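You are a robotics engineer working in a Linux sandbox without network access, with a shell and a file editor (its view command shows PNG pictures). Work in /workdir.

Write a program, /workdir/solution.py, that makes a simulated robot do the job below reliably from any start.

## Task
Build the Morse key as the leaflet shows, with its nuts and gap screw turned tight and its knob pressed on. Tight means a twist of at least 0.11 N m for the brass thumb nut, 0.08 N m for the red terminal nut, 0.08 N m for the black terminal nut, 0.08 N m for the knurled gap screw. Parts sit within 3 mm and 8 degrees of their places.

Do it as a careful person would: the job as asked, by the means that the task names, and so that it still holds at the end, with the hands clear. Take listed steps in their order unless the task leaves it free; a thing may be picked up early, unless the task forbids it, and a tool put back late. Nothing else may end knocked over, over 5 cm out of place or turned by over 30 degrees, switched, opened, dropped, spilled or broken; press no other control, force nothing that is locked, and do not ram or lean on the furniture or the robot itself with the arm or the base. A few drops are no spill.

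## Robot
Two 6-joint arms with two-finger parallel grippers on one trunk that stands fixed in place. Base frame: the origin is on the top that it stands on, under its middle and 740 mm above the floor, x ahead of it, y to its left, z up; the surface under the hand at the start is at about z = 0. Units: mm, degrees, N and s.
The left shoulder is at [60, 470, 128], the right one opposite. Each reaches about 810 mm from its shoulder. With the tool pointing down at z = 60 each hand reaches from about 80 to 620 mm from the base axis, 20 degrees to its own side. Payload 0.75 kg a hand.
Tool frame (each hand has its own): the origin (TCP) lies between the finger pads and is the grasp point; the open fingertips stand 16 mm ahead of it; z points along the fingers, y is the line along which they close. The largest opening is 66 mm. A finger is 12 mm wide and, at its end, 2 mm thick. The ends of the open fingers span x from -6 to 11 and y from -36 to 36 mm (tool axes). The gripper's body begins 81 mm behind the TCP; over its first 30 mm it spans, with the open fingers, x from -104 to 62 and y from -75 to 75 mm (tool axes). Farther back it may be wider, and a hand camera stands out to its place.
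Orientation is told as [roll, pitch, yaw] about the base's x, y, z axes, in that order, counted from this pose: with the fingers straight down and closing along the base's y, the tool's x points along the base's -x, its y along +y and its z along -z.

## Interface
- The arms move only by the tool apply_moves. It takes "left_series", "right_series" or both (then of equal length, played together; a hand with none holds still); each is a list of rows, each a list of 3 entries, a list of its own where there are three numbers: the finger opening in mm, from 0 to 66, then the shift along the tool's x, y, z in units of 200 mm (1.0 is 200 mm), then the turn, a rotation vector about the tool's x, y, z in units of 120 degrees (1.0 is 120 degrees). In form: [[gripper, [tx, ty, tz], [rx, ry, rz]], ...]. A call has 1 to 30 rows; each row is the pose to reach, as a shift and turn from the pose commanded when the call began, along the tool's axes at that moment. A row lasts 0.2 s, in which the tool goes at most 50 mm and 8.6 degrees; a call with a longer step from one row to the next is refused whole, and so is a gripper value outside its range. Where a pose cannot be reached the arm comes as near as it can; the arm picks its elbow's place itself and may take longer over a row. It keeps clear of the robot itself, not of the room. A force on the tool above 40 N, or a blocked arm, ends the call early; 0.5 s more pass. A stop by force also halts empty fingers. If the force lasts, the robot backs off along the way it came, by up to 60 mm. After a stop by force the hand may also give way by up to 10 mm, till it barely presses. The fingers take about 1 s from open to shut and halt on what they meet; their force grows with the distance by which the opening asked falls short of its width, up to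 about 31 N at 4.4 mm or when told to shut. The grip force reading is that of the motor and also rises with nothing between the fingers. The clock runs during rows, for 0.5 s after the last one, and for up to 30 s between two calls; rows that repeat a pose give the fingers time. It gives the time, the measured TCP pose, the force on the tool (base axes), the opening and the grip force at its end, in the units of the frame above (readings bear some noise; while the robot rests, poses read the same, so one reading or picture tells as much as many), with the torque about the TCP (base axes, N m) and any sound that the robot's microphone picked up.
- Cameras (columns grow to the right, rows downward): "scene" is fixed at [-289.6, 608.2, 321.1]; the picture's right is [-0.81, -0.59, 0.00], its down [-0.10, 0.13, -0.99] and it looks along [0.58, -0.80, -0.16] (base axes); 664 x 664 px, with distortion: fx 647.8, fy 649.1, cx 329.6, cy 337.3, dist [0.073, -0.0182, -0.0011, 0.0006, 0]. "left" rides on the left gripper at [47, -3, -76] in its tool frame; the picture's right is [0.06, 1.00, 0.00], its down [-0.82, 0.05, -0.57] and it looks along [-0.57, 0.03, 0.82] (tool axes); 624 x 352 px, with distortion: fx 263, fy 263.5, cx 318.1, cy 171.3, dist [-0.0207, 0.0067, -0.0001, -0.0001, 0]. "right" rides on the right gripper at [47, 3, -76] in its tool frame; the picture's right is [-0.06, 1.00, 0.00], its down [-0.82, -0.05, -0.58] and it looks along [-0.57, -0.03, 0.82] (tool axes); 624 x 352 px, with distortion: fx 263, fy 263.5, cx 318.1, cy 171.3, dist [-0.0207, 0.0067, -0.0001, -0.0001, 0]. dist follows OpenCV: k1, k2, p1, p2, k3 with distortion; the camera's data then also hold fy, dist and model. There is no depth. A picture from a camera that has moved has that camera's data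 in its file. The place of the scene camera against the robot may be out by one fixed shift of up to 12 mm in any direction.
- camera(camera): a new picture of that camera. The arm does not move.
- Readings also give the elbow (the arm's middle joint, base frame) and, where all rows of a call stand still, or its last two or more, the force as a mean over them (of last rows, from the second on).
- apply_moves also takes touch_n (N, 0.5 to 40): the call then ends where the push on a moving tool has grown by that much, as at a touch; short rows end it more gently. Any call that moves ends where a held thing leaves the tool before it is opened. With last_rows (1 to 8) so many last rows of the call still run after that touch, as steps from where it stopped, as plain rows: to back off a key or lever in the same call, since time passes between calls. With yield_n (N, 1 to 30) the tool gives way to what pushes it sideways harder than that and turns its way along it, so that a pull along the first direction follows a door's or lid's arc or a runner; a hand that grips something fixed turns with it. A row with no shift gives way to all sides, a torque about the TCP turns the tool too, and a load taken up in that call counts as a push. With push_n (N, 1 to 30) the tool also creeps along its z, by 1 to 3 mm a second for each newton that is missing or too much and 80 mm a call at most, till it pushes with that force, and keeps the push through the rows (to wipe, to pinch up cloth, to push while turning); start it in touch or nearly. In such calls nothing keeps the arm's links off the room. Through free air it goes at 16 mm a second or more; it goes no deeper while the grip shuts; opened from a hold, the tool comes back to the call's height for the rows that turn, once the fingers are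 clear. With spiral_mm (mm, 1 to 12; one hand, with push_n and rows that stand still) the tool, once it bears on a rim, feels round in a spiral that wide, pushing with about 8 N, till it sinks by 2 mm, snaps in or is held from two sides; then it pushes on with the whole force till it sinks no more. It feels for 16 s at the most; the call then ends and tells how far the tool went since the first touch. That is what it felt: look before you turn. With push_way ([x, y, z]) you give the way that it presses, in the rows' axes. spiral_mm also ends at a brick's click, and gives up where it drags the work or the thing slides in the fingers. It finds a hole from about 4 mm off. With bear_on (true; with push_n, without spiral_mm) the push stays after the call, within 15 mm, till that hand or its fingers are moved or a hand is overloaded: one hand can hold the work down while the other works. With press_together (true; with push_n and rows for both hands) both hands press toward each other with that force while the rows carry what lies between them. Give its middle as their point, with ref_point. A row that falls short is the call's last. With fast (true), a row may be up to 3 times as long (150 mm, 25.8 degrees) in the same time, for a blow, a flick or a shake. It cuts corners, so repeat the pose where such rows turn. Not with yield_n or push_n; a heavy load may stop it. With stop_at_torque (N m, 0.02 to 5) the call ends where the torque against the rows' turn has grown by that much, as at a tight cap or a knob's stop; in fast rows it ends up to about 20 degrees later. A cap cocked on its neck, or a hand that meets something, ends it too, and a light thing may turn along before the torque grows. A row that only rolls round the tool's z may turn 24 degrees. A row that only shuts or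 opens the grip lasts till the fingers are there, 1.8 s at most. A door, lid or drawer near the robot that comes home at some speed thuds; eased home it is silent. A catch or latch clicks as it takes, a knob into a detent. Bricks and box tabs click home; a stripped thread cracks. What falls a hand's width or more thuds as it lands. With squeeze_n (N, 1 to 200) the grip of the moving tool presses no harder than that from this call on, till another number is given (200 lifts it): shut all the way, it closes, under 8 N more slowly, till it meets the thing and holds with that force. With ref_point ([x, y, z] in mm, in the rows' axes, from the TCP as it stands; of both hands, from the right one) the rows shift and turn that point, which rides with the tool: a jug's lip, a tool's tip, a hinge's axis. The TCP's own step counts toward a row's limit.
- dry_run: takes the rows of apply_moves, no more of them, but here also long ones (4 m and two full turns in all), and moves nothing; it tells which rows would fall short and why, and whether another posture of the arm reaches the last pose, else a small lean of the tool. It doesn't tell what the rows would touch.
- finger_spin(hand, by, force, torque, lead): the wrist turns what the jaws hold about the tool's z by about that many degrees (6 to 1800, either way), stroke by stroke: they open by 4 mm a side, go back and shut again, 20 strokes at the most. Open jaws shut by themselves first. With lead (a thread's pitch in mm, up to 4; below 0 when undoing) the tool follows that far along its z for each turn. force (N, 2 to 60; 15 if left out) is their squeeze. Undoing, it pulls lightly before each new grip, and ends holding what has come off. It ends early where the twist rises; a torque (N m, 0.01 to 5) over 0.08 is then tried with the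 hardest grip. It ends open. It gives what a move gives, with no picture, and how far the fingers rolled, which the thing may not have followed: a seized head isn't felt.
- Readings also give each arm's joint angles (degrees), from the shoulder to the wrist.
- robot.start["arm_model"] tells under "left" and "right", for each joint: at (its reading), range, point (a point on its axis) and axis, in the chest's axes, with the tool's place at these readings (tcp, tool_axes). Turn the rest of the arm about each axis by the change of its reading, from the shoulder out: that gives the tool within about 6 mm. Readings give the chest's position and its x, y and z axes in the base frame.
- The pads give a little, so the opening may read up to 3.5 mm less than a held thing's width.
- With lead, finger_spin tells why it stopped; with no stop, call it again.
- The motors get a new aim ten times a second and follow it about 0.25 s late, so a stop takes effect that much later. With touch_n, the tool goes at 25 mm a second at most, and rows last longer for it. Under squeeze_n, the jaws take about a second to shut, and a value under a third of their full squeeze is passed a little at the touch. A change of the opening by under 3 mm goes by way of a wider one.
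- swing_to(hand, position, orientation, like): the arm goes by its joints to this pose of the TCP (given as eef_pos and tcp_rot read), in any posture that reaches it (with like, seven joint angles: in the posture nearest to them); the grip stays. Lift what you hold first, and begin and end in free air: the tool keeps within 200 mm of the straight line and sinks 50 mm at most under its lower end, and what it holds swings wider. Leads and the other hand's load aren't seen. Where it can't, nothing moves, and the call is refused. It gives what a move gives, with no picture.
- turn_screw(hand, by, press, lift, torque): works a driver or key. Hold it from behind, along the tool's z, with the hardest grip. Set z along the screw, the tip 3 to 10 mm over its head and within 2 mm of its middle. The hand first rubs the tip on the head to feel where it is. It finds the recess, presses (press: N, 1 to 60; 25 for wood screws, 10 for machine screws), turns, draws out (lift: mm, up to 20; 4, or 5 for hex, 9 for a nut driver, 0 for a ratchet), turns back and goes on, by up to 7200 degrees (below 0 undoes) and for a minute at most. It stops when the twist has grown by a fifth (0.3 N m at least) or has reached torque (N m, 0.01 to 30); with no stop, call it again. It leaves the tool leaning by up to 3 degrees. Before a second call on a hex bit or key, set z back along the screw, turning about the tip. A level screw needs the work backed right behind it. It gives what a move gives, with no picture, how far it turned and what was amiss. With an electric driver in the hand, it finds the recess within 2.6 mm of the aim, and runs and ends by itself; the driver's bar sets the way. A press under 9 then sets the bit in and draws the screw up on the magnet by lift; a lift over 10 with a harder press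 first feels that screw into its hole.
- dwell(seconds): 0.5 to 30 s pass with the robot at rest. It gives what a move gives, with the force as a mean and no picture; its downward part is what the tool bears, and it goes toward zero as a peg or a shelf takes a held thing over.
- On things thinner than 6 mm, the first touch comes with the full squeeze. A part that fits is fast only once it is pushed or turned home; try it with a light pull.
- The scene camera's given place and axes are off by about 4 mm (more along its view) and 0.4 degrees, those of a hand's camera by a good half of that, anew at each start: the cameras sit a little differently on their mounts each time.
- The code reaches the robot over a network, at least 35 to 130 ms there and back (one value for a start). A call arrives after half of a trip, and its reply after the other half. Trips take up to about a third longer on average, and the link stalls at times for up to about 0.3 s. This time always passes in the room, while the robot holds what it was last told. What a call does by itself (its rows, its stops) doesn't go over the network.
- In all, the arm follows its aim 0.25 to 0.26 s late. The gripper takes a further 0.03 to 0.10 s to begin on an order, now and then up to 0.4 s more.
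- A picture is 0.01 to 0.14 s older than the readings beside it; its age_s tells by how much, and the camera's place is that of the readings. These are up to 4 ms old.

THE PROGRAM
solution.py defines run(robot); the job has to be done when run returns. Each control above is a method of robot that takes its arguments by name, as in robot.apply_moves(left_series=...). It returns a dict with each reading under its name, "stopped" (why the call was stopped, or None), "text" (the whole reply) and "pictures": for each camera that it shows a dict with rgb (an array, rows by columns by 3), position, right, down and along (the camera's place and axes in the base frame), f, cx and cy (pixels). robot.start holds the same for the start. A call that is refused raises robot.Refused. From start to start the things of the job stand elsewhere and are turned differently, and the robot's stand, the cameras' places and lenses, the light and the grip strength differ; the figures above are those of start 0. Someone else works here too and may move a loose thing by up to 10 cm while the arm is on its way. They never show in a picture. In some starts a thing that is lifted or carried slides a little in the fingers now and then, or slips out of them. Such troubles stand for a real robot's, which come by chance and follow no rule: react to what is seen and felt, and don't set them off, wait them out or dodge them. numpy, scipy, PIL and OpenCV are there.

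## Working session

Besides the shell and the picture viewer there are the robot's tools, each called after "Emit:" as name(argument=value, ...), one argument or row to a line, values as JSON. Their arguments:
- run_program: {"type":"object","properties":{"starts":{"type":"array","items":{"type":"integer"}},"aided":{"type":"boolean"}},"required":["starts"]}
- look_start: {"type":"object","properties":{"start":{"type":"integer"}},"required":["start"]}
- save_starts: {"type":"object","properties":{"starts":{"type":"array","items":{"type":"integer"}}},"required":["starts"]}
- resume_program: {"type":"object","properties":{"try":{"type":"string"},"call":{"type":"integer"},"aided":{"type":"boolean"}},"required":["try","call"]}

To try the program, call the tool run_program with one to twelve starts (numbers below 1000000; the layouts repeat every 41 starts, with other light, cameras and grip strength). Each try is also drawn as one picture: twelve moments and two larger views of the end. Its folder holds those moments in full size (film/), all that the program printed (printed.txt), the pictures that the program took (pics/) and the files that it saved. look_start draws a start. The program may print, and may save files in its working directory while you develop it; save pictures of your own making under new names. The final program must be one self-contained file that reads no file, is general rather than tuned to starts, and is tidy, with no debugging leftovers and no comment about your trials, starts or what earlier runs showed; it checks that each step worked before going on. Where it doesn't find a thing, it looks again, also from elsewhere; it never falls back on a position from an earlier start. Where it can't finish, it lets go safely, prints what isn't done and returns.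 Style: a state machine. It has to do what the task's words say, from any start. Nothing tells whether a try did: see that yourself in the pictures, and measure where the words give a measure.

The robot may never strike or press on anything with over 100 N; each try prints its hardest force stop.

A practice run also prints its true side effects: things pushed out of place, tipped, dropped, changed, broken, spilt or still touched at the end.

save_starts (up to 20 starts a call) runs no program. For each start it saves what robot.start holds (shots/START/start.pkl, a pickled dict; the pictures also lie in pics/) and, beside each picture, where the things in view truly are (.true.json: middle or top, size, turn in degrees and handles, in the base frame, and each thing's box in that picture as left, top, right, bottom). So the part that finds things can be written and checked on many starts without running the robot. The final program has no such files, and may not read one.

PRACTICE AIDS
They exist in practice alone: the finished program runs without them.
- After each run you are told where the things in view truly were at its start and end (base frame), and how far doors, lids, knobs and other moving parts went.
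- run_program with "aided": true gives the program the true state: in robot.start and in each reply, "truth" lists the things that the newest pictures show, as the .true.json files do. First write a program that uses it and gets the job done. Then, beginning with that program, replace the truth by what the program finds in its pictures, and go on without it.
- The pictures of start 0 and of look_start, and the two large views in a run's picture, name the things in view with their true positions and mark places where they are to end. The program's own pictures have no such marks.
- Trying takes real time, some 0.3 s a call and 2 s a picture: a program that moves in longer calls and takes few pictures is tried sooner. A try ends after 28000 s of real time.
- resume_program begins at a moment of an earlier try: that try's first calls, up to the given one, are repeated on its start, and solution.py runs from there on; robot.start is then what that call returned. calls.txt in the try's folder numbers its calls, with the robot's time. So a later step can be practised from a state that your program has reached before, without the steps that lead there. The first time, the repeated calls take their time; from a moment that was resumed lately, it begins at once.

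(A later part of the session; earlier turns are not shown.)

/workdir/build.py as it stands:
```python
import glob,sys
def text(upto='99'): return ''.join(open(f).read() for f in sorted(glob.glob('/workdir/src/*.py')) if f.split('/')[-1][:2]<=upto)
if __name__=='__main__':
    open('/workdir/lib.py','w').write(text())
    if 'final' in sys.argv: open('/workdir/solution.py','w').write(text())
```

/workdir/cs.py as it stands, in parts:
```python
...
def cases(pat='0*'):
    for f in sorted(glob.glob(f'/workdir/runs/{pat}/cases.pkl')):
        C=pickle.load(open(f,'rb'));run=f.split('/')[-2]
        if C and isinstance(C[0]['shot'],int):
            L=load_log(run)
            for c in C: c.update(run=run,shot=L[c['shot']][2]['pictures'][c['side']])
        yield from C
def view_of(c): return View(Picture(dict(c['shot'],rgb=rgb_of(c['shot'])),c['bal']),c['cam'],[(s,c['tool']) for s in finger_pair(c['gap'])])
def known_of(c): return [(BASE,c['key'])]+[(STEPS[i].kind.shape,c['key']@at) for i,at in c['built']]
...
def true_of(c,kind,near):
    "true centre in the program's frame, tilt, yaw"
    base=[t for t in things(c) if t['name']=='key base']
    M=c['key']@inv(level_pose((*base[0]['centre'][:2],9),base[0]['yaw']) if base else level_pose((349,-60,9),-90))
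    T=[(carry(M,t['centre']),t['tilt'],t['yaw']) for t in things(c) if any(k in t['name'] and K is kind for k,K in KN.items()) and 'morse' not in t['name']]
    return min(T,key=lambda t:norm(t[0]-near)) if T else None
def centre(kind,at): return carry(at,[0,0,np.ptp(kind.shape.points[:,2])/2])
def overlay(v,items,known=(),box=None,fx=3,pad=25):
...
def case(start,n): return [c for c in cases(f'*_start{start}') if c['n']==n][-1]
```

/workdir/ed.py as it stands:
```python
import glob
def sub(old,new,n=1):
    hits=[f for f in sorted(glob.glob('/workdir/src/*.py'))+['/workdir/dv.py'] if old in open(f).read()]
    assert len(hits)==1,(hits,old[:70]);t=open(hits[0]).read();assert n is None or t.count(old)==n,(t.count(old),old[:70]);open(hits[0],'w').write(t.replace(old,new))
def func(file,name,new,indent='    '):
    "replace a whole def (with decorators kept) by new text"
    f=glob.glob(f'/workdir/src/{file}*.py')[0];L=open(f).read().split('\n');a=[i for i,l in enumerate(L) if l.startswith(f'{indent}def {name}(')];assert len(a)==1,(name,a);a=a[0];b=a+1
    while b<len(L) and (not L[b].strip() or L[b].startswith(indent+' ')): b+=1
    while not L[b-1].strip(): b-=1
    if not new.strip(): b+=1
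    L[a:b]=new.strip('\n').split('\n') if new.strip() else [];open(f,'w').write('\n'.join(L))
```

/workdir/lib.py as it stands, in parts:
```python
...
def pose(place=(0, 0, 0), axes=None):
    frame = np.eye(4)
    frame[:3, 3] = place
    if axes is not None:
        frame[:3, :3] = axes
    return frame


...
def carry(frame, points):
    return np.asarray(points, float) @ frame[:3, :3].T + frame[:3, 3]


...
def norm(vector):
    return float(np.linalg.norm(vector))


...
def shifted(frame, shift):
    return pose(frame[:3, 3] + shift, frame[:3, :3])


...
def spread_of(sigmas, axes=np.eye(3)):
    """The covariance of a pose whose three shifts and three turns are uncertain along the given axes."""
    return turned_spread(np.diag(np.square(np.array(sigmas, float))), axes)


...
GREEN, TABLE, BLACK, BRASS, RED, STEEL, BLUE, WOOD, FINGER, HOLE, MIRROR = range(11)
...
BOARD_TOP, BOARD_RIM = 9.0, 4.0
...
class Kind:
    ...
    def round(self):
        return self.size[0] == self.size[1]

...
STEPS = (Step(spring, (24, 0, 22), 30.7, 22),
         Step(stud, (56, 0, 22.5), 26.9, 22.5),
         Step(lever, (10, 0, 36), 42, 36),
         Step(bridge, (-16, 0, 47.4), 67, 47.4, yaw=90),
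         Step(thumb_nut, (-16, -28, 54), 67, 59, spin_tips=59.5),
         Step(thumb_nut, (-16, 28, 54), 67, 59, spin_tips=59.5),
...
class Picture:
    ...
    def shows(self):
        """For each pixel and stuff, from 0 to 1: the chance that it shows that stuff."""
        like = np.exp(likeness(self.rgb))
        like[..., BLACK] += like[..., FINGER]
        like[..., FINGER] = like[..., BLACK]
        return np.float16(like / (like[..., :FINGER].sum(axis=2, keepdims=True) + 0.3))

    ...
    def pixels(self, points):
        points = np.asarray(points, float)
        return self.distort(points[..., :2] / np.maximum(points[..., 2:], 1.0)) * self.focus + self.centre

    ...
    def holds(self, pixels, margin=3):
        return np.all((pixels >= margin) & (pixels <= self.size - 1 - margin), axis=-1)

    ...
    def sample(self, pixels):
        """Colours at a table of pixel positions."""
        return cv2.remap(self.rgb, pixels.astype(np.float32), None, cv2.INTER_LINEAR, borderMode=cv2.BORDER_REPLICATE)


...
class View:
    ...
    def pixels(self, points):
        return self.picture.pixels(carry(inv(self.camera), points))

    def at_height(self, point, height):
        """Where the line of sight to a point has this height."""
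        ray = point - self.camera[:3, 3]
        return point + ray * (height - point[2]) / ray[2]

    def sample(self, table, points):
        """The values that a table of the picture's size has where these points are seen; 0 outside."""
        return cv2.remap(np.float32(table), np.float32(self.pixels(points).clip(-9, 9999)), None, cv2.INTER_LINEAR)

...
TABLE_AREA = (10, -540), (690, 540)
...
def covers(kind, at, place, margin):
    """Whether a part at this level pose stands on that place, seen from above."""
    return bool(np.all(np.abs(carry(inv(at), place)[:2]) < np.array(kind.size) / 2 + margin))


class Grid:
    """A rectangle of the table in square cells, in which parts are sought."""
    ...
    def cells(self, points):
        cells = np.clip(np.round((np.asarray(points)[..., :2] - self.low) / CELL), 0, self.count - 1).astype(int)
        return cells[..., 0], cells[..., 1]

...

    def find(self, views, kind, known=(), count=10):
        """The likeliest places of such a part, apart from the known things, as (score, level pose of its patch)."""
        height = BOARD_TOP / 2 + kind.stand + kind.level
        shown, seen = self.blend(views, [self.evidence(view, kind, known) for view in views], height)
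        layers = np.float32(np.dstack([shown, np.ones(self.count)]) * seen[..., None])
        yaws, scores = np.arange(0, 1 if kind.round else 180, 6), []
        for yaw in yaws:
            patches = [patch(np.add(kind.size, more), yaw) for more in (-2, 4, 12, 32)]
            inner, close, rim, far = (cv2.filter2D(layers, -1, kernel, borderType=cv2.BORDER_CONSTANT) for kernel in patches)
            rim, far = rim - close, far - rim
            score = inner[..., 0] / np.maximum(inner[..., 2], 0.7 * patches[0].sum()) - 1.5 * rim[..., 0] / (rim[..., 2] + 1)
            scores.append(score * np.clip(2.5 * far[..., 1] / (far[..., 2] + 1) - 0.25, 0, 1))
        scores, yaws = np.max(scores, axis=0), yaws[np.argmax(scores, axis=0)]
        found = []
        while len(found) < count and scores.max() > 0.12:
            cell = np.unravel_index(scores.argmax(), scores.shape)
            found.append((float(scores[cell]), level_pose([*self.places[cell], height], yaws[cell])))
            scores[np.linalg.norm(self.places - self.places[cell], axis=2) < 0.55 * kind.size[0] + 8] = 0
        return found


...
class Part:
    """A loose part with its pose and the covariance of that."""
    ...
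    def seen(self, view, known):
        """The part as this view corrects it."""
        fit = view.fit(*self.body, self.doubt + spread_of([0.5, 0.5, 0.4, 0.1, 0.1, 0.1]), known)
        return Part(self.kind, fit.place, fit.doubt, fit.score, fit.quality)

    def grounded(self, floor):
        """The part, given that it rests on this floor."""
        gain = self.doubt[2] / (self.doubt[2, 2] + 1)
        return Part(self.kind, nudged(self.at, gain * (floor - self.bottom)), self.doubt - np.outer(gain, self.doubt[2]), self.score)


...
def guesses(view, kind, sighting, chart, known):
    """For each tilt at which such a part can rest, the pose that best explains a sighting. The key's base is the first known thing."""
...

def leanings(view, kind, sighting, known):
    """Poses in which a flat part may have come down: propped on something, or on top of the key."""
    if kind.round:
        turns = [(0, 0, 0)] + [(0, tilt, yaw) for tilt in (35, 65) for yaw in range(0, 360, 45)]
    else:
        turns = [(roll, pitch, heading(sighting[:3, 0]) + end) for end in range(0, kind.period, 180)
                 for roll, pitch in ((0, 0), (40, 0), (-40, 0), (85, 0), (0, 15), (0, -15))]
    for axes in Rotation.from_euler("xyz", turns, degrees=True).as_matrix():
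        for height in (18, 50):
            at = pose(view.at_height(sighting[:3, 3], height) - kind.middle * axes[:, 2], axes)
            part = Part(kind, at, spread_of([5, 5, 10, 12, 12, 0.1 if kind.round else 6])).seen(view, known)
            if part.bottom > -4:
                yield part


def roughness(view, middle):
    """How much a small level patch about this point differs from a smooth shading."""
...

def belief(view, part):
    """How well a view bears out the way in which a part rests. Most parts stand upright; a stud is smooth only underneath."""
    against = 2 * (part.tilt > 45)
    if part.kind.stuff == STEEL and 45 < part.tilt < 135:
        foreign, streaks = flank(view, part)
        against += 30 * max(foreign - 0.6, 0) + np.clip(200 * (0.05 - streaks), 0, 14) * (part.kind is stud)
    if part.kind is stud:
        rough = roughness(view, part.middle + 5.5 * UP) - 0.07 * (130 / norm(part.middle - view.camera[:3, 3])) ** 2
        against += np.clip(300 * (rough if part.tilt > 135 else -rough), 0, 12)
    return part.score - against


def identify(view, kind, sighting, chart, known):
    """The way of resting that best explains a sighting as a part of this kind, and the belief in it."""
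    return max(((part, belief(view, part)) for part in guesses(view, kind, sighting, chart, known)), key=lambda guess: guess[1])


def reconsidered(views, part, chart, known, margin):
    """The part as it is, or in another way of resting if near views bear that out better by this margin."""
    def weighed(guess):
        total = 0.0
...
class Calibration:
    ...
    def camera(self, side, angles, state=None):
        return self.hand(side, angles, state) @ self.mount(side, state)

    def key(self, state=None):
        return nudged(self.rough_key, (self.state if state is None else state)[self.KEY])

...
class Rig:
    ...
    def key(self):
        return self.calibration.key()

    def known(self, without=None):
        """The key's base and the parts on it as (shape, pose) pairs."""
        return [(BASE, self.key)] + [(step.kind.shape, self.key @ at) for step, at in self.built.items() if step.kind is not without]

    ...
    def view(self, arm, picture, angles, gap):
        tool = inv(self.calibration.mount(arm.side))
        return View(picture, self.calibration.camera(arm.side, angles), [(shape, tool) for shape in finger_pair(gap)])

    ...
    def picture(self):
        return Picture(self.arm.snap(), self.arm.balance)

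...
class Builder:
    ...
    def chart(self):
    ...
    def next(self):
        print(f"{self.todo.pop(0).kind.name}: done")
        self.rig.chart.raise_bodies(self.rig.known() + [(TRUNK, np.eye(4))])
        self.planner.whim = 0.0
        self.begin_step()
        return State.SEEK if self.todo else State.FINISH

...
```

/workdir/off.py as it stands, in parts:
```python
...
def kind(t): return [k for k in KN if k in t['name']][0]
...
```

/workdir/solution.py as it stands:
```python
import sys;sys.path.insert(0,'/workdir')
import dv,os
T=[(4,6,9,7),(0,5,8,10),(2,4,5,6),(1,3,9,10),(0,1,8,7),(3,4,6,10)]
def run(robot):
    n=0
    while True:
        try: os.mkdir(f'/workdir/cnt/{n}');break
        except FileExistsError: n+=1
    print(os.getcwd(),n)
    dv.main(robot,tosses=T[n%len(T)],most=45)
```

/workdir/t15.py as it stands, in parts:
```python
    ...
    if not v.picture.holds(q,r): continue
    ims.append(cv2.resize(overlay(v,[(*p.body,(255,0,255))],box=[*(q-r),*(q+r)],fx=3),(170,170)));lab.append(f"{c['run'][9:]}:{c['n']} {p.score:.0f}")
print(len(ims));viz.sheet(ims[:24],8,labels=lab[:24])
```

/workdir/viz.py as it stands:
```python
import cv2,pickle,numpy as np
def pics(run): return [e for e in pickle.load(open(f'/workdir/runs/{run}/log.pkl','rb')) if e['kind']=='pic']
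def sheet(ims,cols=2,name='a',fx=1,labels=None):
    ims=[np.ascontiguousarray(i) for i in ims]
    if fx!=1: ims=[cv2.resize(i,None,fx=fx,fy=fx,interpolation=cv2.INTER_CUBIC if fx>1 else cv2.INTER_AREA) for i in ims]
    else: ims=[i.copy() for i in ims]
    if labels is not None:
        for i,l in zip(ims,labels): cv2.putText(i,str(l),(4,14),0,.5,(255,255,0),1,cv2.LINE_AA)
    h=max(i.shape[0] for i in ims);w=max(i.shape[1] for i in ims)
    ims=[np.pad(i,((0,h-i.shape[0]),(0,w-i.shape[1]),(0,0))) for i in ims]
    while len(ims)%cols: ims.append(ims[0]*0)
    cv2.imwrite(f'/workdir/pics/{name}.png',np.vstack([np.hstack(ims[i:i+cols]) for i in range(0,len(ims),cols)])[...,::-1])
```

```bash
cd /workdir; export OMP_NUM_THREADS=1 OPENBLAS_NUM_THREADS=1; cat > e.py <<'EOF'
from ed import *
sub('''    def find(self, views, kind, known=(), count=10):
        """The likeliest places of such a part, apart from the known things, as (score, level pose of its patch)."""
        height = BOARD_TOP / 2 + kind.stand + kind.level
''','''    def find(self, views, kind, known=(), count=10, height=None):
        """The likeliest places of such a part, apart from the known things, as (score, level pose of its patch)."""
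        height = height or BOARD_TOP / 2 + kind.stand + kind.level
''')
func('38','leanings','''
def leanings(view, kind, sighting, chart, known):
    """Poses in which a flat part may have come down: on the floor, propped on something, or on top of the key."""
    for height in (14, 35, 55):
        spot = view.at_height(sighting[:3, 3], height)
        if height > 14 and not covers(plate, known[0][1], spot, 25):
            continue
        near = Grid(spot - 30 - kind.size[0] / 2, spot + 30 + kind.size[0] / 2).find([view], kind, known, 3, height)
        seed = next((at for _, at in near if norm(at[:3, 3] - spot) < 45), shifted(sighting, spot - sighting[:3, 3]))
        if kind.round:
            turns = [(0, 0, 0)] + [(0, tilt, yaw) for tilt in (35, 65) for yaw in range(0, 360, 45)]
        else:
            turns = [(roll, pitch, end) for end in range(0, kind.period, 180)
                     for roll, pitch in ((0, 0), (40, 0), (-40, 0), (85, 0), (0, 15), (0, -15))]
        for axes in seed[:3, :3] @ Rotation.from_euler("xyz", turns, degrees=True).as_matrix():
            at = pose(seed[:3, 3] - kind.middle * axes[:, 2], axes)
            part = Part(kind, at, spread_of([5, 5, 7, 12, 12, 0.1 if kind.round else 6])).seen(view, known)
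            if height == 14:
                part = part.grounded(chart.floor[chart.cells(part.middle)]).seen(view, known)
            yield part
''',indent='')
EOF
python3 e.py; python3 build.py; cat > t17.py <<'EOF'
"dropped flat parts: sightings and leanings"
from cs import *
import viz,sys,time
class Ch(Grid):
    def __init__(s):
        super().__init__(*TABLE_AREA);x,y=s.places[...,0],s.places[...,1]
        s.inside=np.minimum(np.minimum(x-214,534-x),np.minimum(y+354,226-y));s.floor=np.float32(9*(s.inside>0))
ch=Ch()
if __name__=='__main__':
  ims=[];lab=[]
  for c in cases(sys.argv[1]):
    K=STEPS[c['step']].kind
    if not K.stand or c['held'] or c['state'] not in('SEEK','GRASP'): continue
    t=true_of(c,K,c['hand'][:3,3])
    if t is None: continue
    if t[1]<10 and abs(t[0][2]-{lever:32,bridge:22,disc:21}[K])<3: continue
    v=view_of(c);p=v.pixels(t[0])
    if not v.picture.holds(p,-10) or norm(t[0]-v.camera[:3,3])>280: continue
    t0=time.time();kn=known_of(c);ar=Grid(t[0]-140,t[0]+140).find([v],K,kn)
    near=[(i,s,at) for i,(s,at) in enumerate(ar) if norm((v.at_height(at[:3,3],t[0][2])-t[0])[:2])<30]
    if not near: print(c['run'][9:],c['n'],'none');continue
    i,s,at=near[0];g=sorted(leanings(v,K,at,ch,kn),key=lambda p:-p.score);b=g[0];e=centre(K,b.at)-t[0]
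    l=max(guesses(v,K,at,ch,kn),key=lambda p:p.score)
    print(c['run'][9:],c['n'],c['state'][:2],f'#{i} {s:.2f} s{b.score:.0f} q{b.quality:.2f} tilt {b.tilt:.0f}/{t[1]} err',e.round(),f'| level s{l.score:.0f} q{l.quality:.2f}',(centre(K,l.at)-t[0]).round(),f'{time.time()-t0:.1f}s')
    ims.append(cv2.resize(overlay(v,[(*b.body,(255,0,255))],kn,box=[*(p-70).clip(0),*((p-70).clip(0)+140)],fx=2),(200,200)));lab.append(f"{c['run'][9:]}:{c['n']}")
  viz.sheet(ims[:42],7,labels=lab[:42])
EOF
python3 t17.py '031*' 2>&1 | head -70 | cut -c1-150
```

```text
136 941 SE #0 0.84 s38 q0.93 tilt 36/35 err [ 0. -0.  0.] | level s-9 q0.17 [ 1. -4. -3.] 0.9s
136 943 SE #0 0.96 s40 q0.82 tilt 35/35 err [ 0. -0. -0.] | level s8 q0.40 [ 1.  0. -2.] 1.0s
136 945 GR #0 0.80 s50 q0.79 tilt 36/35 err [-1. -0. -1.] | level s-13 q0.18 [-2. -3.  1.] 1.0s
136 948 SE #0 0.95 s41 q0.85 tilt 36/35 err [-0. -0. -1.] | level s4 q0.36 [ 1.  0. -2.] 0.9s
136 950 GR #0 0.88 s53 q0.78 tilt 37/35 err [-0. -0. -0.] | level s10 q0.40 [-1.  3. -4.] 1.0s
136 952 GR #0 0.74 s61 q0.76 tilt 37/35 err [-1. -0. -0.] | level s-5 q0.26 [-2.  4. -3.] 1.1s
136 955 SE #0 0.95 s41 q0.85 tilt 35/35 err [-0. -0. -1.] | level s5 q0.37 [ 1.  0. -2.] 0.9s
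136 957 GR #0 0.81 s51 q0.79 tilt 36/35 err [-0. -0. -0.] | level s-10 q0.21 [-2. -2.  0.] 1.0s
136 960 SE #0 0.87 s42 q0.87 tilt 35/35 err [ 0. -0. -0.] | level s-4 q0.25 [ 3.  2. -5.] 0.9s
136 992 SE #0 0.88 s43 q0.86 tilt 35/35 err [ 1. -0. -0.] | level s-3 q0.25 [ 3.  2. -5.] 0.9s
136 1024 SE #0 0.88 s42 q0.85 tilt 35/35 err [ 1. -0. -0.] | level s-4 q0.24 [ 3.  2. -5.] 0.9s
136 1065 SE #0 0.86 s43 q0.89 tilt 36/35 err [ 0. -0. -1.] | level s0 q0.30 [ 2. -3. -0.] 0.9s
136 1097 SE #0 0.70 s41 q0.86 tilt 35/35 err [ 0. -0.  0.] | level s-3 q0.26 [ 3.  0. -7.] 0.8s
136 1133 SE #0 0.88 s44 q0.88 tilt 35/35 err [ 1. -0. -0.] | level s-4 q0.25 [ 2.  1. -5.] 0.9s
136 1167 SE #0 0.87 s41 q0.84 tilt 35/35 err [ 1. -0. -0.] | level s-3 q0.25 [ 3.  2. -4.] 0.9s
136 1169 GR #0 0.76 s58 q0.89 tilt 36/35 err [ 0. -1. -1.] | level s-18 q0.14 [ 4.  5. -7.] 1.0s
136 1172 SE #0 0.95 s42 q0.84 tilt 36/35 err [ 0. -0. -1.] | level s5 q0.36 [ 1.  0. -2.] 0.9s
136 1174 GR #0 0.91 s55 q0.81 tilt 35/35 err [ 0.  0. -1.] | level s-1 q0.29 [ 1.  1. -2.] 1.0s
136 1176 GR #0 0.83 s58 q0.75 tilt 36/35 err [ 0.  0. -0.] | level s-8 q0.24 [ 1.  1. -4.] 1.1s
136 1186 SE #0 0.87 s43 q0.87 tilt 36/35 err [ 0. -0.  0.] | level s-2 q0.27 [ 2.  2. -5.] 0.9s
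136 1188 GR #0 0.83 s49 q0.76 tilt 36/35 err [-0.  0. -0.] | level s-12 q0.19 [-2.  1. -4.] 1.0s
137 419 SE #0 0.54 s58 q0.50 tilt 3/3 err [-0.  1. -1.] | level s-1 q0.25 [ 41.  32. -44.] 1.7s
137 422 SE #0 0.41 s11 q0.55 tilt 18/3 err [ 25. -43. -40.] | level s6 q0.41 [ 20. -35. -33.] 1.7s
137 425 SE #0 0.43 s61 q0.49 tilt 3/3 err [-0.  0. -0.] | level s-10 q0.09 [ 38.  31. -40.] 1.8s
137 555 SE #0 0.55 s3 q0.30 tilt 25/3 err [ 62.  42. -26.] | level s0 q0.26 [ 70.  52. -49.] 1.5s
137 603 SE #0 0.69 s-0 q0.14 tilt 10/3 err [21.  2. -5.] | level s-5 q0.10 [ 69.  43. -40.] 1.6s
137 607 SE #0 0.41 s19 q0.48 tilt 28/3 err [  9.  24. -16.] | level s-12 q0.00 [  7.  63. -40.] 1.6s
137 610 SE #0 0.33 s3 q0.65 tilt 9/3 err [ 16. -34. -44.] | level s-9 q0.00 [ 32. -25. -40.] 1.6s
141 216 SE #0 0.96 s81 q0.84 tilt 2/0 err [ 0. -1. -2.] | level s84 q0.86 [ 0. -1. -3.] 1.0s
141 218 GR #0 0.95 s89 q0.77 tilt 1/0 err [-0.  0. -3.] | level s88 q0.77 [-0.  0. -3.] 1.1s
141 220 GR #0 0.95 s89 q0.69 tilt 0/0 err [-0.  0. -2.] | level s87 q0.69 [-0.  0. -2.] 1.1s
141 238 SE #0 0.44 s31 q0.78 tilt 43/0 err [-7. -5.  6.] | level s17 q0.74 [-2. -1.  2.] 1.5s
141 241 SE #0 0.88 s37 q0.61 tilt 2/0 err [-2.  1.  2.] | level s37 q0.62 [-1.  1.  1.] 1.7s
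141 244 GR #0 0.91 s97 q0.66 tilt 10/0 err [-1.  8. 20.] | level s52 q0.55 [-0.  0. -1.] 1.9s
141 246 GR #0 0.83 s84 q0.44 tilt 36/0 err [-0. 10. 21.] | level s67 q0.57 [-0.  0. -1.] 2.0s
141 292 SE #0 0.84 s52 q0.67 tilt 31/0 err [-3.  1.  4.] | level s34 q0.67 [-1.  0. -0.] 1.7s
141 295 GR #0 0.95 s84 q0.58 tilt 22/0 err [-0. -7.  7.] | level s46 q0.57 [-0. -5.  8.] 1.8s
141 297 GR #0 0.91 s72 q0.68 tilt 9/0 err [ -1. -14.  12.] | level s62 q0.57 [ 1. -0.  0.] 2.0s
141 342 SE #0 0.83 s29 q0.55 tilt 1/0 err [-1. -0.  0.] | level s28 q0.55 [-0. -0. -0.] 1.8s
141 344 GR #0 0.91 s103 q0.69 tilt 8/0 err [-1.  9. 21.] | level s54 q0.56 [-0.  0. -1.] 2.0s
141 346 GR #0 0.84 s92 q0.47 tilt 35/0 err [-0. 13. 21.] | level s63 q0.56 [-0.  0. -1.] 2.0s
141 393 SE #0 0.93 s35 q0.55 tilt 24/0 err [-2.  2.  4.] | level s34 q0.61 [-1.  1.  1.] 1.7s
141 396 GR #0 0.94 s86 q0.58 tilt 37/0 err [ -0. -16.  15.] | level s43 q0.53 [-0. -5.  7.] 1.8s
141 398 GR #0 0.90 s78 q0.71 tilt 10/0 err [ -1. -14.  11.] | level s43 q0.48 [-0. -6.  8.] 1.9s
141 411 SE #0 0.97 s65 q0.71 tilt 2/0 err [ 0. -0. -1.] | level s46 q0.63 [ 0. -1. -0.] 1.7s
141 414 GR #0 0.86 s95 q0.65 tilt 8/0 err [-0.  8. 21.] | level s52 q0.54 [-0. -1. -1.] 1.9s
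141 416 GR #0 0.82 s94 q0.47 tilt 35/0 err [-0.  7. 21.] | level s66 q0.56 [-0. -1. -1.] 2.0s
141 464 SE #0 0.73 s37 q0.56 tilt 36/0 err [-12.   7.  15.] | level s29 q0.65 [-1. -1.  0.] 1.8s
141 467 GR #0 0.96 s88 q0.54 tilt 34/0 err [ -2. -13.  11.] | level s77 q0.66 [-0. -0. -2.] 1.9s
141 469 GR #0 0.92 s82 q0.72 tilt 10/0 err [ -1. -12.  10.] | level s39 q0.46 [-0. -6.  6.] 2.0s
141 485 SE #0 0.85 s51 q0.54 tilt 13/0 err [ 4. 27. 32.] | level s42 q0.48 [-1. -1. -1.] 1.9s
149 230 SE #0 0.87 s74 q0.58 tilt 47/47 err [ 0.  0. -0.] | level s16 q0.36 [ 2. -2. -6.] 1.9s
149 232 GR #0 0.90 s95 q0.55 tilt 47/47 err [-1.  0. -1.] | level s37 q0.50 [  1.  -1. -18.] 2.0s
149 234 GR #0 0.90 s111 q0.55 tilt 47/47 err [-1. -0. -1.] | level s48 q0.53 [  0.  -1. -17.] 2.1s
149 248 SE #0 0.92 s77 q0.56 tilt 47/48 err [-1.  0. -0.] | level s17 q0.36 [-0. -1. -4.] 1.9s
149 250 GR #0 0.90 s112 q0.57 tilt 47/48 err [-3.  1. -0.] | level s39 q0.49 [ -2.  -1. -15.] 2.0s
149 253 SE #0 0.89 s76 q0.56 tilt 47/48 err [-1.  0. -0.] | level s23 q0.36 [-0. -1. -4.] 1.5s
149 255 GR #0 0.85 s101 q0.56 tilt 46/48 err [-4.  1. -2.] | level s38 q0.53 [ -9.   2. -16.] 1.5s
149 257 GR #0 0.81 s121 q0.54 tilt 46/48 err [-10.   0.  -1.] | level s28 q0.43 [ -5.  -3. -13.] 1.7s
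149 271 SE #0 0.36 s78 q0.78 tilt 87/90 err [-15.   4.   7.] | level s25 q0.40 [-8. 10.  4.] 2.0s
149 273 GR #0 0.38 s55 q0.69 tilt 92/90 err [-9.  1. -0.] | level s28 q0.42 [-12.  -7.   4.] 2.1s
149 276 SE #0 0.47 s67 q0.55 tilt 90/90 err [1. 1. 4.] | level s-12 q0.10 [  1. -10.   1.] 1.9s
149 282 SE #0 0.45 s76 q0.60 tilt 91/90 err [-4.  4.  8.] | level s-5 q0.20 [-1. -7. -2.] 1.8s
149 318 SE #0 0.42 s53 q0.50 tilt 90/90 err [1. 1. 3.] | level s-19 q0.16 [ 1. -7.  0.] 1.9s
149 358 SE #0 0.70 s50 q0.68 tilt 89/90 err [ 1. -1. -1.] | level s12 q0.29 [-1. -5. -2.] 1.9s
149 360 GR #0 0.36 s104 q0.77 tilt 85/90 err [2. 1. 5.] | level s35 q0.42 [4. 8. 5.] 2.0s
149 362 GR #0 0.36 s112 q0.73 tilt 83/90 err [-2.  2.  3.] | level s15 q0.33 [7. 7. 1.] 2.1s
149 375 SE #0 0.44 s58 q0.51 tilt 90/90 err [-2.  2.  4.] | level s-8 q0.18 [ 2. -8. -3.] 1.8s
149 411 SE #0 0.36 s68 q0.78 tilt 92/90 err [-4.  2.  8.] | level s18 q0.36 [5. 8. 1.] 1.8s
149 414 GR #0 0.42 s60 q0.36 tilt 57/90 err [19.  4. 29.] | level s-33 q0.06 [-7.  1. -2.] 1.9s
```

```bash
cd /workdir; export OMP_NUM_THREADS=1 OPENBLAS_NUM_THREADS=1; cat > t18.py <<'EOF'
from t17 import *
ims=[];lab=[]
for a in sys.argv[1:]:
    st,n=map(int,a.split(':'));c=case(st,n);K=STEPS[c['step']].kind;t=true_of(c,K,c['hand'][:3,3]);v=view_of(c);p=v.pixels(t[0]);kn=known_of(c)
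    ar=Grid(t[0]-140,t[0]+140).find([v],K,kn);near=[at for s,at in ar if norm((v.at_height(at[:3,3],t[0][2])-t[0])[:2])<30];at=near[0]
    b=max(leanings(v,K,at,ch,kn),key=lambda p:p.score);l=max(guesses(v,K,at,ch,kn),key=lambda p:p.score)
    ims.append(cv2.resize(overlay(v,[(*b.body,(255,0,255)),(*l.body,(0,255,255))],kn,box=[*(p-[130,90]).clip(0),*((p-[130,90]).clip(0)+[260,180])],fx=2),(520,360)));lab.append(a)
viz.sheet(ims,3,labels=lab)
EOF
python3 t18.py 141:244 141:297 141:246 149:232 137:555 137:603
```

```text
(no output)
```

View /workdir/pics/a.png

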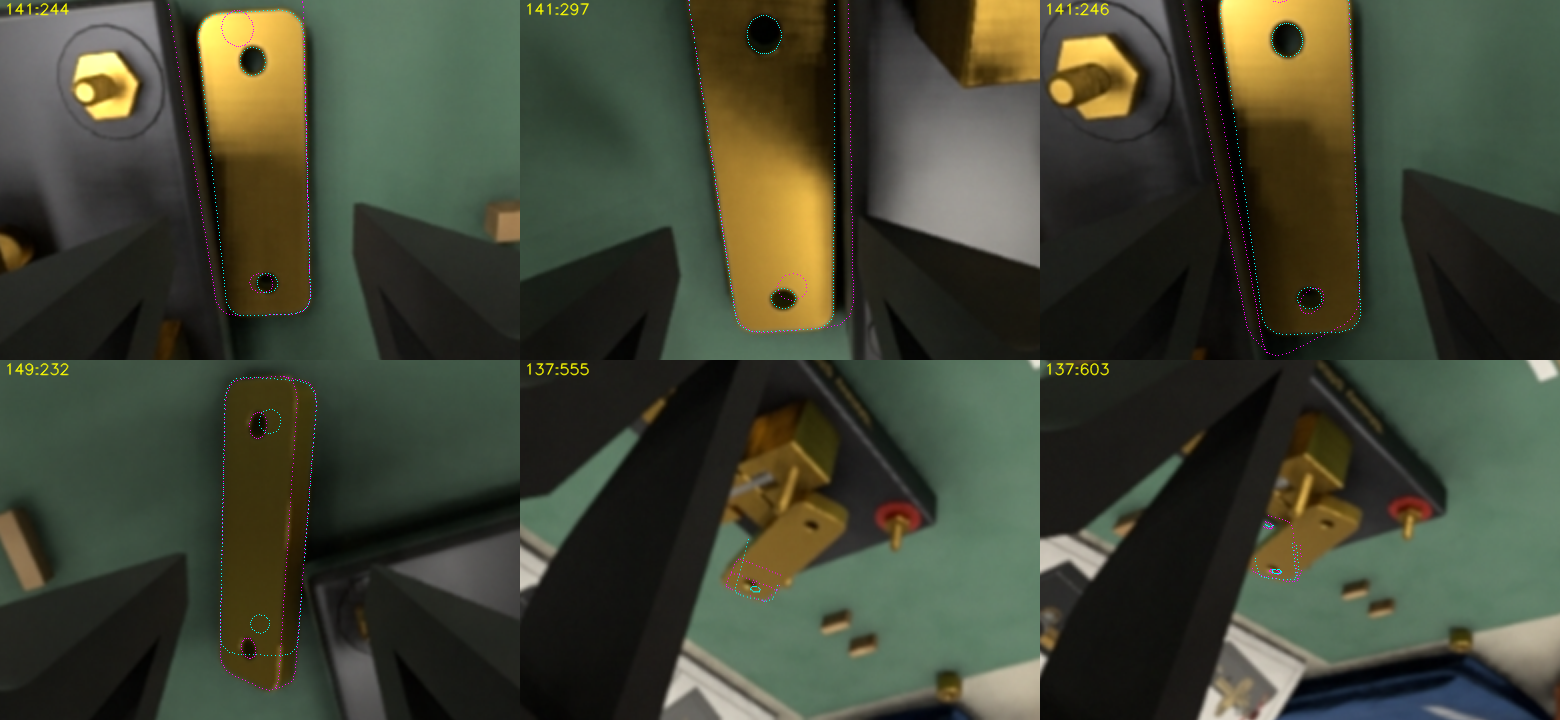

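```bash
cd /workdir; sed -n 116,179p src/30_sight.py; cat src/20_shapes.py | sed -n 1,74p | grep -n "def mark" -A8
```

```text
class Outline:
    """Points along the visible edges of a shape, with their outward normals and the stuffs on both sides."""

    def __init__(self, picture, shape, at, others, step=3.0):
        corners = carry(at, shape.points)
        spots = picture.pixels(corners)
        first, last = shape.ends.T
        facing = np.einsum("esk,ek->es", shape.sides, inv(at)[:3, 3] - shape.points[first]) > 0
        rim = facing[:, 0] != facing[:, 1]
        edges = np.flatnonzero((rim | (facing[:, 0] & shape.sharp)) & (np.maximum(corners[first, 2], corners[last, 2]) > 30))
        span = np.minimum(np.linalg.norm(spots[first[edges]] - spots[last[edges]], axis=1), 900)
        counts = np.ceil(span / step).astype(int) * (span > 0.3)
        edge = np.repeat(edges, counts)
        share = (np.arange(len(edge)) - np.repeat(np.cumsum(counts) - counts, counts) + 0.5) / np.repeat(counts, counts)
        weight = np.repeat(span / np.maximum(counts, 1), counts) / step
        way = corners[last[edge]] - corners[first[edge]]
        seen = corners[first[edge]] + share[:, None] * way
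        pixels = picture.pixels(seen)
        keep = picture.holds(pixels) & (seen[:, 2] > 30)
        edge, share, weight, way, seen, pixels = (v[keep] for v in (edge, share, weight, way, seen, pixels))
        normal = unit(picture.pixels(seen + 0.1 * unit(way)) - pixels)[:, ::-1] * [1, -1]
        inward = picture.pixels(seen + 0.1 * unit(carry(at, shape.middles)[shape.owner[edge]] - seen)) - pixels
        normal *= -np.sign(np.sum(normal * inward, axis=1, keepdims=True))
        bodies = [(shape, at)] + list(others)
        stuffs = np.concatenate([s.stuff for s, _ in bodies])
        depth, piece = cast(picture.rays(np.vstack([pixels - 0.7 * normal, pixels + 2.0 * normal])), bodies)
        stuff = np.where(depth < 1e8, stuffs[piece], -1).reshape(2, -1)
        depth, piece = depth.reshape(2, -1), piece.reshape(2, -1)
        slack = 1.5 + 0.025 * seen[:, 2]
        keep = (piece[0] == shape.owner[edge]) & (depth[1] > seen[:, 2] - slack)
        keep &= ~rim[edge] | (stuff[0] != stuff[1]) | (depth[1] > seen[:, 2] + 2 * slack)
        self.points = carry(inv(at), seen[keep])
        self.edge, self.share, self.weight = edge[keep], share[keep], weight[keep]
        self.pixels, self.normal = pixels[keep], normal[keep]
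        self.inner, self.outer = stuff[0, keep], np.where(stuff[1] == MIRROR, -1, stuff[1])[keep]
        self.faint = (self.inner == self.outer) | np.isin(self.inner, (HOLE, MIRROR)) | ((self.inner == BLACK) & (self.outer == FINGER))

    def __len__(self):
        return len(self.points)

    def search(self, picture, reach):
        """Move along each normal to the edge that fits best; gives its distance (pixels) and how good it is."""
        steps = np.arange(-reach - 3, reach + 4)
        strip = picture.sample(self.pixels[:, None] + steps[None, :, None] * self.normal[:, None])
        rows = np.arange(len(self))
        change = np.linalg.norm(strip[:, 2:] - strip[:, :-2], axis=2)
        level = np.sqrt(np.linalg.norm(strip[:, 2:] + strip[:, :-2], axis=2) + 30)
        middle, before, after = change[:, 2:-2], change[:, 1:-3], change[:, 3:-1]
        strength = (change / level)[:, 2:-2]
        like = likeness(strip)
        inner = like[rows, :, self.inner]
        rivals = np.where(np.arange(MIRROR + 1) == self.inner[:, None, None], -9, like)[:, :, :FINGER].max(axis=2)
        outer = np.where((self.outer >= 0)[:, None], like[rows, :, self.outer], rivals)
        vote = np.tanh((inner - outer) / 3)
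        inside, outside = (vote[:, :-6] + vote[:, 1:-5]) / 2, (vote[:, 5:-1] + vote[:, 6:]) / 2
        match = np.clip((inside - outside) / 1.5, 0.0, 1.0)
        own = np.tanh(np.clip(inner - like.max(axis=2) + 4, 0, 4) / 2)
        own[self.inner == MIRROR] = 0.8
        match = np.where(self.faint[:, None], 0.5 * own[:, 5:-1], match)
        worth = strength ** 2 / (strength ** 2 + 0.5) * match * ((middle >= before) & (middle > after))
        best = np.argmax(worth * np.exp(-0.5 * (steps[3:-3] / (0.7 * reach)) ** 2), axis=1)
        low, top, high = before[rows, best], middle[rows, best], after[rows, best]
        fine = np.clip((high - low) / (2 * np.maximum(2 * top - low - high, 1e-3)), -0.5, 0.5)
        return steps[3:-3][best] + fine, worth[rows, best]
72:def mark(radius, height, stuff=HOLE, at=(0, 0)):
73-    """A round patch in a level face, such as the mouth of a hole."""
74-    return rod(radius, height - 0.03, height + 0.03, stuff, at, sides=24, creases=False)
```

```bash
cd /workdir; export OMP_NUM_THREADS=1 OPENBLAS_NUM_THREADS=1; cat > e.py <<'EOF'
from ed import *
func('38','leanings','''
def leanings(view, kind, sighting, chart, known):
    """Poses in which a flat part may have come down: on the floor, propped on something, or on top of the key."""
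    key = known[0][1]
    if kind.round:
        turns = [(0, 0, 0)] + [(0, tilt, yaw) for tilt in (35, 65) for yaw in range(0, 360, 45)]
    else:
        turns = [(roll, pitch, end) for end in range(0, kind.period, 180)
                 for roll, pitch in ((0, 0), (40, 0), (-40, 0), (85, 0), (-85, 0), (0, 15), (0, -15))]
    for height in (14, 35, 55):
        spot = view.at_height(sighting[:3, 3], height)
        if height > 14 and not covers(plate, key, spot, 25):
            continue
        near = Grid(spot - 30 - kind.size[0] / 2, spot + 30 + kind.size[0] / 2).find([view], kind, known, 3, height)
        seed = next((at for _, at in near if norm(at[:3, 3] - spot) < 45), pose(spot, sighting[:3, :3]))
        for axes in seed[:3, :3] @ Rotation.from_euler("xyz", turns, degrees=True).as_matrix():
            at = pose(seed[:3, 3] - kind.middle * axes[:, 2], axes)
            part = Part(kind, at, spread_of([5, 5, 7, 12, 12, 0.1 if kind.round else 6])).seen(view, known)
            floor = chart.floor[chart.cells(part.middle)]
            if height == 14:
                part = part.grounded(floor).seen(view, known)
            if abs(part.bottom - floor) < 5 or (covers(plate, key, part.middle, 0) and part.bottom > floor):
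                yield part
''',indent='')
sub('''    if part.kind is stud:
        rough =''','''    if part.kind.stand:
        holes = [solid.points.mean(axis=0) for solid in part.kind.shape.solids if solid.stuff == HOLE]
        filled = sum(view.sample(view.picture.shows[..., part.kind.stuff], carry(part.at, [[hole]])).item() for hole in holes)
        against += 30 * filled + 0.2 * abs(part.score) * (part.tilt > 10)
    if part.kind is stud:
        rough =''')
sub('''"""How well a view bears out the way in which a part rests. Most parts stand upright; a stud is smooth only underneath."""''',
'''"""How well a view bears out the way in which a part rests. Most stand upright; a stud is smooth only underneath."""''')
func('38','identify','''
def identify(view, kind, sighting, chart, known):
    """The way of resting that best explains a sighting as a part of this kind, and the belief in it."""
    ways = list(guesses(view, kind, sighting, chart, known))
    if kind.stand and (ways[0].quality < 0.55 or belief(view, ways[0]) < 0.8 * ways[0].score):
        ways = [part for part in ways + list(leanings(view, kind, sighting, chart, known)) if part.quality > 0.33] or ways
    return max(((part, belief(view, part)) for part in ways), key=lambda guess: guess[1])
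''',indent='')
EOF
python3 e.py; python3 build.py; cat > t19.py <<'EOF'
"identify on flat parts: all SEEK/GRASP views"
from t17 import *
rows=[]
for c in cases(sys.argv[1]):
    K=STEPS[c['step']].kind
    if not K.stand or c['held'] or c['state'] not in sys.argv[2].split(','): continue
    t=true_of(c,K,c['hand'][:3,3])
    if t is None: continue
    odd=not(t[1]<10 and abs(t[0][2]-{lever:32,bridge:22,disc:21}[K])<3)
    v=view_of(c);p=v.pixels(t[0])
    if not v.picture.holds(p,-10) or norm(t[0]-v.camera[:3,3])>280: continue
    t0=time.time();kn=known_of(c);ar=Grid(t[0]-140,t[0]+140).find([v],K,kn)
    near=[(i,s,at) for i,(s,at) in enumerate(ar) if norm((v.at_height(at[:3,3],t[0][2])-t[0])[:2])<30]
    if not near: print(c['run'][9:],c['n'],'none');continue
    b,m=identify(v,K,near[0][2],ch,kn);e=centre(K,b.at)-t[0]
    if K is lever: e=centre(K,b.at)-t[0]
    bad=norm(e)>6 or abs(min(b.tilt,180-b.tilt)-t[1])>10
    print('BAD' if bad else 'ok ','odd' if odd else 'std',K.name[:4],c['run'][9:],c['n'],c['state'][:2],f'm{m:.0f} s{b.score:.0f} q{b.quality:.2f} tilt {b.tilt:.0f}/{t[1]} err',e.round(),f'{time.time()-t0:.1f}s')
EOF
python3 t19.py '03[01]*' SEEK,GRASP > /tmp/o.txt 2>&1; cut -c1-12 /tmp/o.txt | sort | uniq -c; grep -v '^ok' /tmp/o.txt | head -50 | cut -c1-120; grep 'std' /tmp/o.txt | grep ' SE ' | awk '{print $3,$7,$9,$NF}' | tr '\n' ';'
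```

```text
     16 BAD odd brid
      2 BAD odd leve
     13 BAD std brid
      1 BAD std fing
     39 ok  odd brid
     21 ok  odd fing
      4 ok  odd leve
     31 ok  std brid
     23 ok  std fing
     46 ok  std leve
BAD std brid 100 182 SE m32 s70 q0.70 tilt 12/0 err [ 1. -1. -6.] 1.1s
BAD std fing 100 583 GR m12 s15 q0.43 tilt 40/0 err [2. 1. 2.] 1.0s
BAD odd leve 108 223 GR m66 s66 q0.50 tilt 5/0 err [ 0.  7. -1.] 3.7s
BAD odd leve 108 225 GR m95 s95 q0.52 tilt 5/0 err [0. 6. 1.] 4.0s
BAD std brid 108 256 SE m44 s80 q0.76 tilt 11/0 err [ 1. -1. -5.] 1.2s
BAD std brid 119 229 SE m30 s76 q0.75 tilt 13/0 err [ 2. -0. -4.] 1.2s
BAD std brid 83 154 SE m5 s46 q0.65 tilt 15/0 err [ 2.  0. -5.] 1.2s
BAD std brid 83 159 SE m32 s72 q0.72 tilt 12/0 err [ 2. -0. -4.] 1.3s
BAD std brid 84 403 SE m11 s40 q0.46 tilt 12/0 err [ 3. -1. -4.] 1.2s
BAD std brid 92 183 SE m26 s72 q0.72 tilt 13/0 err [ 2. -0. -4.] 1.2s
BAD std brid 95 276 SE m41 s77 q0.75 tilt 12/0 err [ 2. -1. -5.] 1.2s
BAD std brid 98 177 SE m26 s74 q0.73 tilt 13/0 err [ 2. -0. -4.] 1.2s
BAD std brid 125 166 SE m39 s71 q0.71 tilt 12/0 err [ 2. -1. -4.] 1.3s
BAD std brid 136 371 SE m25 s75 q0.74 tilt 11/0 err [ 1. -1. -5.] 1.3s
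BAD std brid 137 398 SE m35 s73 q0.72 tilt 13/0 err [ 2. -1. -5.] 1.2s
BAD odd brid 137 422 SE m-9 s9 q0.52 tilt 18/3 err [ 24. -42. -41.] 1.9s
BAD odd brid 137 555 SE m-60 s0 q0.26 tilt 0/3 err [ 70.  52. -49.] 1.8s
BAD odd brid 137 603 SE m-35 s-5 q0.10 tilt 0/3 err [ 69.  43. -40.] 1.7s
BAD odd brid 137 607 SE m5 s13 q0.54 tilt 37/3 err [ 11.  52. -26.] 1.8s
BAD odd brid 137 610 SE m-52 s3 q0.65 tilt 9/3 err [ 16. -34. -44.] 1.9s
BAD odd brid 141 238 SE m-6 s31 q0.78 tilt 43/0 err [-7. -5.  6.] 1.9s
BAD odd brid 141 295 GR m54 s81 q0.83 tilt 10/0 err [-0. -8.  7.] 2.2s
BAD odd brid 141 396 GR m54 s80 q0.79 tilt 10/0 err [-0. -8.  7.] 2.3s
BAD odd brid 141 398 GR m41 s70 q0.66 tilt 9/0 err [-0. -9.  6.] 2.4s
BAD odd brid 141 464 SE m-6 s33 q0.59 tilt 71/0 err [-20.  14.  36.] 2.1s
BAD odd brid 141 469 GR m53 s82 q0.72 tilt 10/0 err [ -1. -12.  10.] 2.6s
BAD std brid 149 208 SE m30 s74 q0.73 tilt 12/0 err [ 1. -1. -6.] 1.3s
BAD odd brid 149 257 GR m51 s121 q0.54 tilt 46/48 err [-10.   0.  -1.] 1.9s
BAD odd brid 149 271 SE m41 s78 q0.78 tilt 87/90 err [-15.   4.   7.] 2.1s
BAD odd brid 149 273 GR m38 s55 q0.69 tilt 92/90 err [-9.  1. -0.] 2.1s
BAD odd brid 149 411 SE m31 s32 q0.48 tilt 5/90 err [ 6. -9. -7.] 1.8s
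BAD odd brid 149 416 GR m10 s25 q0.43 tilt 90/90 err [-5.  0.  5.] 2.1s
leve m107 q0.53 2.1s;brid m32 q0.70 1.1s;fing m33 q0.71 0.3s;leve m105 q0.54 2.1s;brid m44 q0.76 1.2s;leve m119 q0.57 0.8s;brid m30 q0.75 1.2s;fing m37 q0.78 0.3s;leve m105 q0.52 2.1s;brid m5 q0.65 1.2s;brid m32 q0.72 1.3s;fing m37 q0.77 0.3s;leve m114 q0.56 0.8s;brid m11 q0.46 1.2s;fing m37 q0.78 0.3s;leve m104 q0.54 2.2s;brid m26 q0.72 1.2s;leve m127 q0.60 0.9s;brid m41 q0.75 1.2s;fing m37 q0.78 0.3s;leve m108 q0.54 2.1s;brid m26 q0.73 1.2s;fing m37 q0.78 0.2s;leve m106 q0.54 2.3s;leve m92 q0.52 2.3s;leve m96 q0.53 2.3s;brid m39 q0.71 1.3s;fing m34 q0.74 0.3s;leve m112 q0.57 0.8s;brid m25 q0.74 1.3s;fing m37 q0.78 0.3s;leve m98 q0.51 2.3s;leve m96 q0.51 2.2s;brid m35 q0.72 1.2s;leve m117 q0.55 0.8s;brid m26 q0.58 1.2s;brid m48 q0.69 1.3s;leve m107 q0.53 2.2s;brid m30 q0.73 1.3s;
```

```bash
cd /workdir; export OMP_NUM_THREADS=1 OPENBLAS_NUM_THREADS=1; cat > e.py <<'EOF'
from ed import *
sub('''        holes = [solid.points.mean(axis=0) for solid in part.kind.shape.solids if solid.stuff == HOLE]
        filled = sum(view.sample(view.picture.shows[..., part.kind.stuff], carry(part.at, [[hole]])).item() for hole in holes)
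        against += 30 * filled + 0.2 * abs(part.score) * (part.tilt > 10)
''','''        against += 30 * missing_holes(view, part) + 0.2 * abs(part.score) * (part.tilt > 7)
''')
sub('''def belief(view, part):''','''def missing_holes(view, part):
    """At how many of the part's holes the view shows plain metal."""
    holes = [carry(part.at, solid.points.mean(axis=0)) for solid in part.kind.shape.solids if solid.stuff == HOLE]
    metal = view.picture.shows[..., part.kind.stuff]
    return sum(view.sample(metal, [[hole]]).item() > 0.5 and roughness(view, hole) < 0.06 for hole in holes)


def belief(view, part):''')
sub('''(ways[0].quality < 0.55 or belief(view, ways[0]) < 0.8 * ways[0].score):''','''(ways[0].quality < 0.45 or missing_holes(view, ways[0])):''')
EOF
python3 e.py; python3 build.py; grep -n "def pixels" -A3 src/35_fit.py; python3 t19.py '03[01]*' SEEK,GRASP > /tmp/o.txt 2>&1; cut -c1-12 /tmp/o.txt | sort | uniq -c; grep -v '^ok' /tmp/o.txt | head -50 | cut -c1-120; grep 'std' /tmp/o.txt | grep ' SE ' | awk '{print $3,$7,$9,$NF}' | tr '\n' ';'
```

```text
90:    def pixels(self, points):
91-        return self.picture.pixels(carry(inv(self.camera), points))
92-
93-    def at_height(self, point, height):
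     15 BAD odd brid
      2 BAD odd leve
      2 BAD std brid
      1 BAD std fing
     40 ok  odd brid
     21 ok  odd fing
      4 ok  odd leve
     42 ok  std brid
     23 ok  std fing
     46 ok  std leve
BAD std fing 100 583 GR m12 s15 q0.43 tilt 40/0 err [2. 1. 2.] 1.0s
BAD odd leve 108 223 GR m66 s66 q0.50 tilt 5/0 err [ 0.  7. -1.] 3.1s
BAD odd leve 108 225 GR m95 s95 q0.52 tilt 5/0 err [0. 6. 1.] 3.3s
BAD std brid 83 154 SE m44 s44 q0.50 tilt 0/0 err [ 4.  0. -8.] 0.5s
BAD std brid 84 403 SE m44 s44 q0.44 tilt 7/0 err [ 3. -1. -5.] 1.1s
BAD odd brid 137 422 SE m8 s11 q0.55 tilt 18/3 err [ 25. -43. -40.] 1.7s
BAD odd brid 137 555 SE m-30 s0 q0.26 tilt 0/3 err [ 70.  52. -49.] 1.6s
BAD odd brid 137 603 SE m-5 s-5 q0.10 tilt 0/3 err [ 69.  43. -40.] 1.5s
BAD odd brid 137 607 SE m15 s19 q0.48 tilt 28/3 err [  9.  24. -16.] 1.6s
BAD odd brid 137 610 SE m-28 s3 q0.65 tilt 9/3 err [ 16. -34. -44.] 1.6s
BAD odd brid 141 238 SE m24 s31 q0.78 tilt 43/0 err [-7. -5.  6.] 1.7s
BAD odd brid 141 295 GR m46 s46 q0.57 tilt 1/0 err [-0. -5.  8.] 0.6s
BAD odd brid 141 396 GR m43 s43 q0.53 tilt 1/0 err [-0. -5.  7.] 0.6s
BAD odd brid 141 398 GR m43 s43 q0.48 tilt 1/0 err [-0. -6.  8.] 0.6s
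BAD odd brid 141 469 GR m39 s39 q0.46 tilt 2/0 err [-0. -6.  6.] 0.6s
BAD odd brid 149 257 GR m95 s121 q0.54 tilt 46/48 err [-10.   0.  -1.] 1.7s
BAD odd brid 149 271 SE m60 s78 q0.78 tilt 87/90 err [-15.   4.   7.] 1.9s
BAD odd brid 149 273 GR m42 s55 q0.70 tilt 84/90 err [-10.   0.  -0.] 2.2s
BAD odd brid 149 411 SE m52 s68 q0.78 tilt 92/90 err [-4.  2.  8.] 1.9s
BAD odd brid 149 416 GR m38 s50 q0.63 tilt 84/90 err [-9. -0.  1.] 2.2s
leve m110 q0.53 0.7s;brid m55 q0.57 0.6s;fing m33 q0.71 0.2s;leve m108 q0.54 0.7s;brid m55 q0.59 0.5s;leve m121 q0.57 0.7s;brid m41 q0.47 0.5s;fing m37 q0.78 0.2s;leve m109 q0.52 0.7s;brid m44 q0.50 0.5s;brid m54 q0.58 0.5s;fing m37 q0.77 0.2s;leve m117 q0.56 0.7s;brid m44 q0.44 1.1s;fing m37 q0.78 0.2s;leve m110 q0.54 0.7s;brid m45 q0.53 0.6s;leve m130 q0.60 0.7s;brid m53 q0.57 0.6s;fing m37 q0.78 0.2s;leve m111 q0.54 0.7s;brid m51 q0.56 0.6s;fing m37 q0.78 0.2s;leve m111 q0.54 0.7s;leve m95 q0.50 0.7s;leve m89 q0.51 0.7s;brid m52 q0.57 0.6s;fing m34 q0.74 0.2s;leve m119 q0.57 0.7s;brid m56 q0.59 0.6s;fing m37 q0.78 0.2s;leve m102 q0.51 0.7s;leve m102 q0.51 0.7s;brid m55 q0.59 0.6s;leve m119 q0.55 0.7s;brid m54 q0.58 0.6s;brid m77 q0.69 0.6s;leve m111 q0.53 0.7s;brid m54 q0.58 0.6s;
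```

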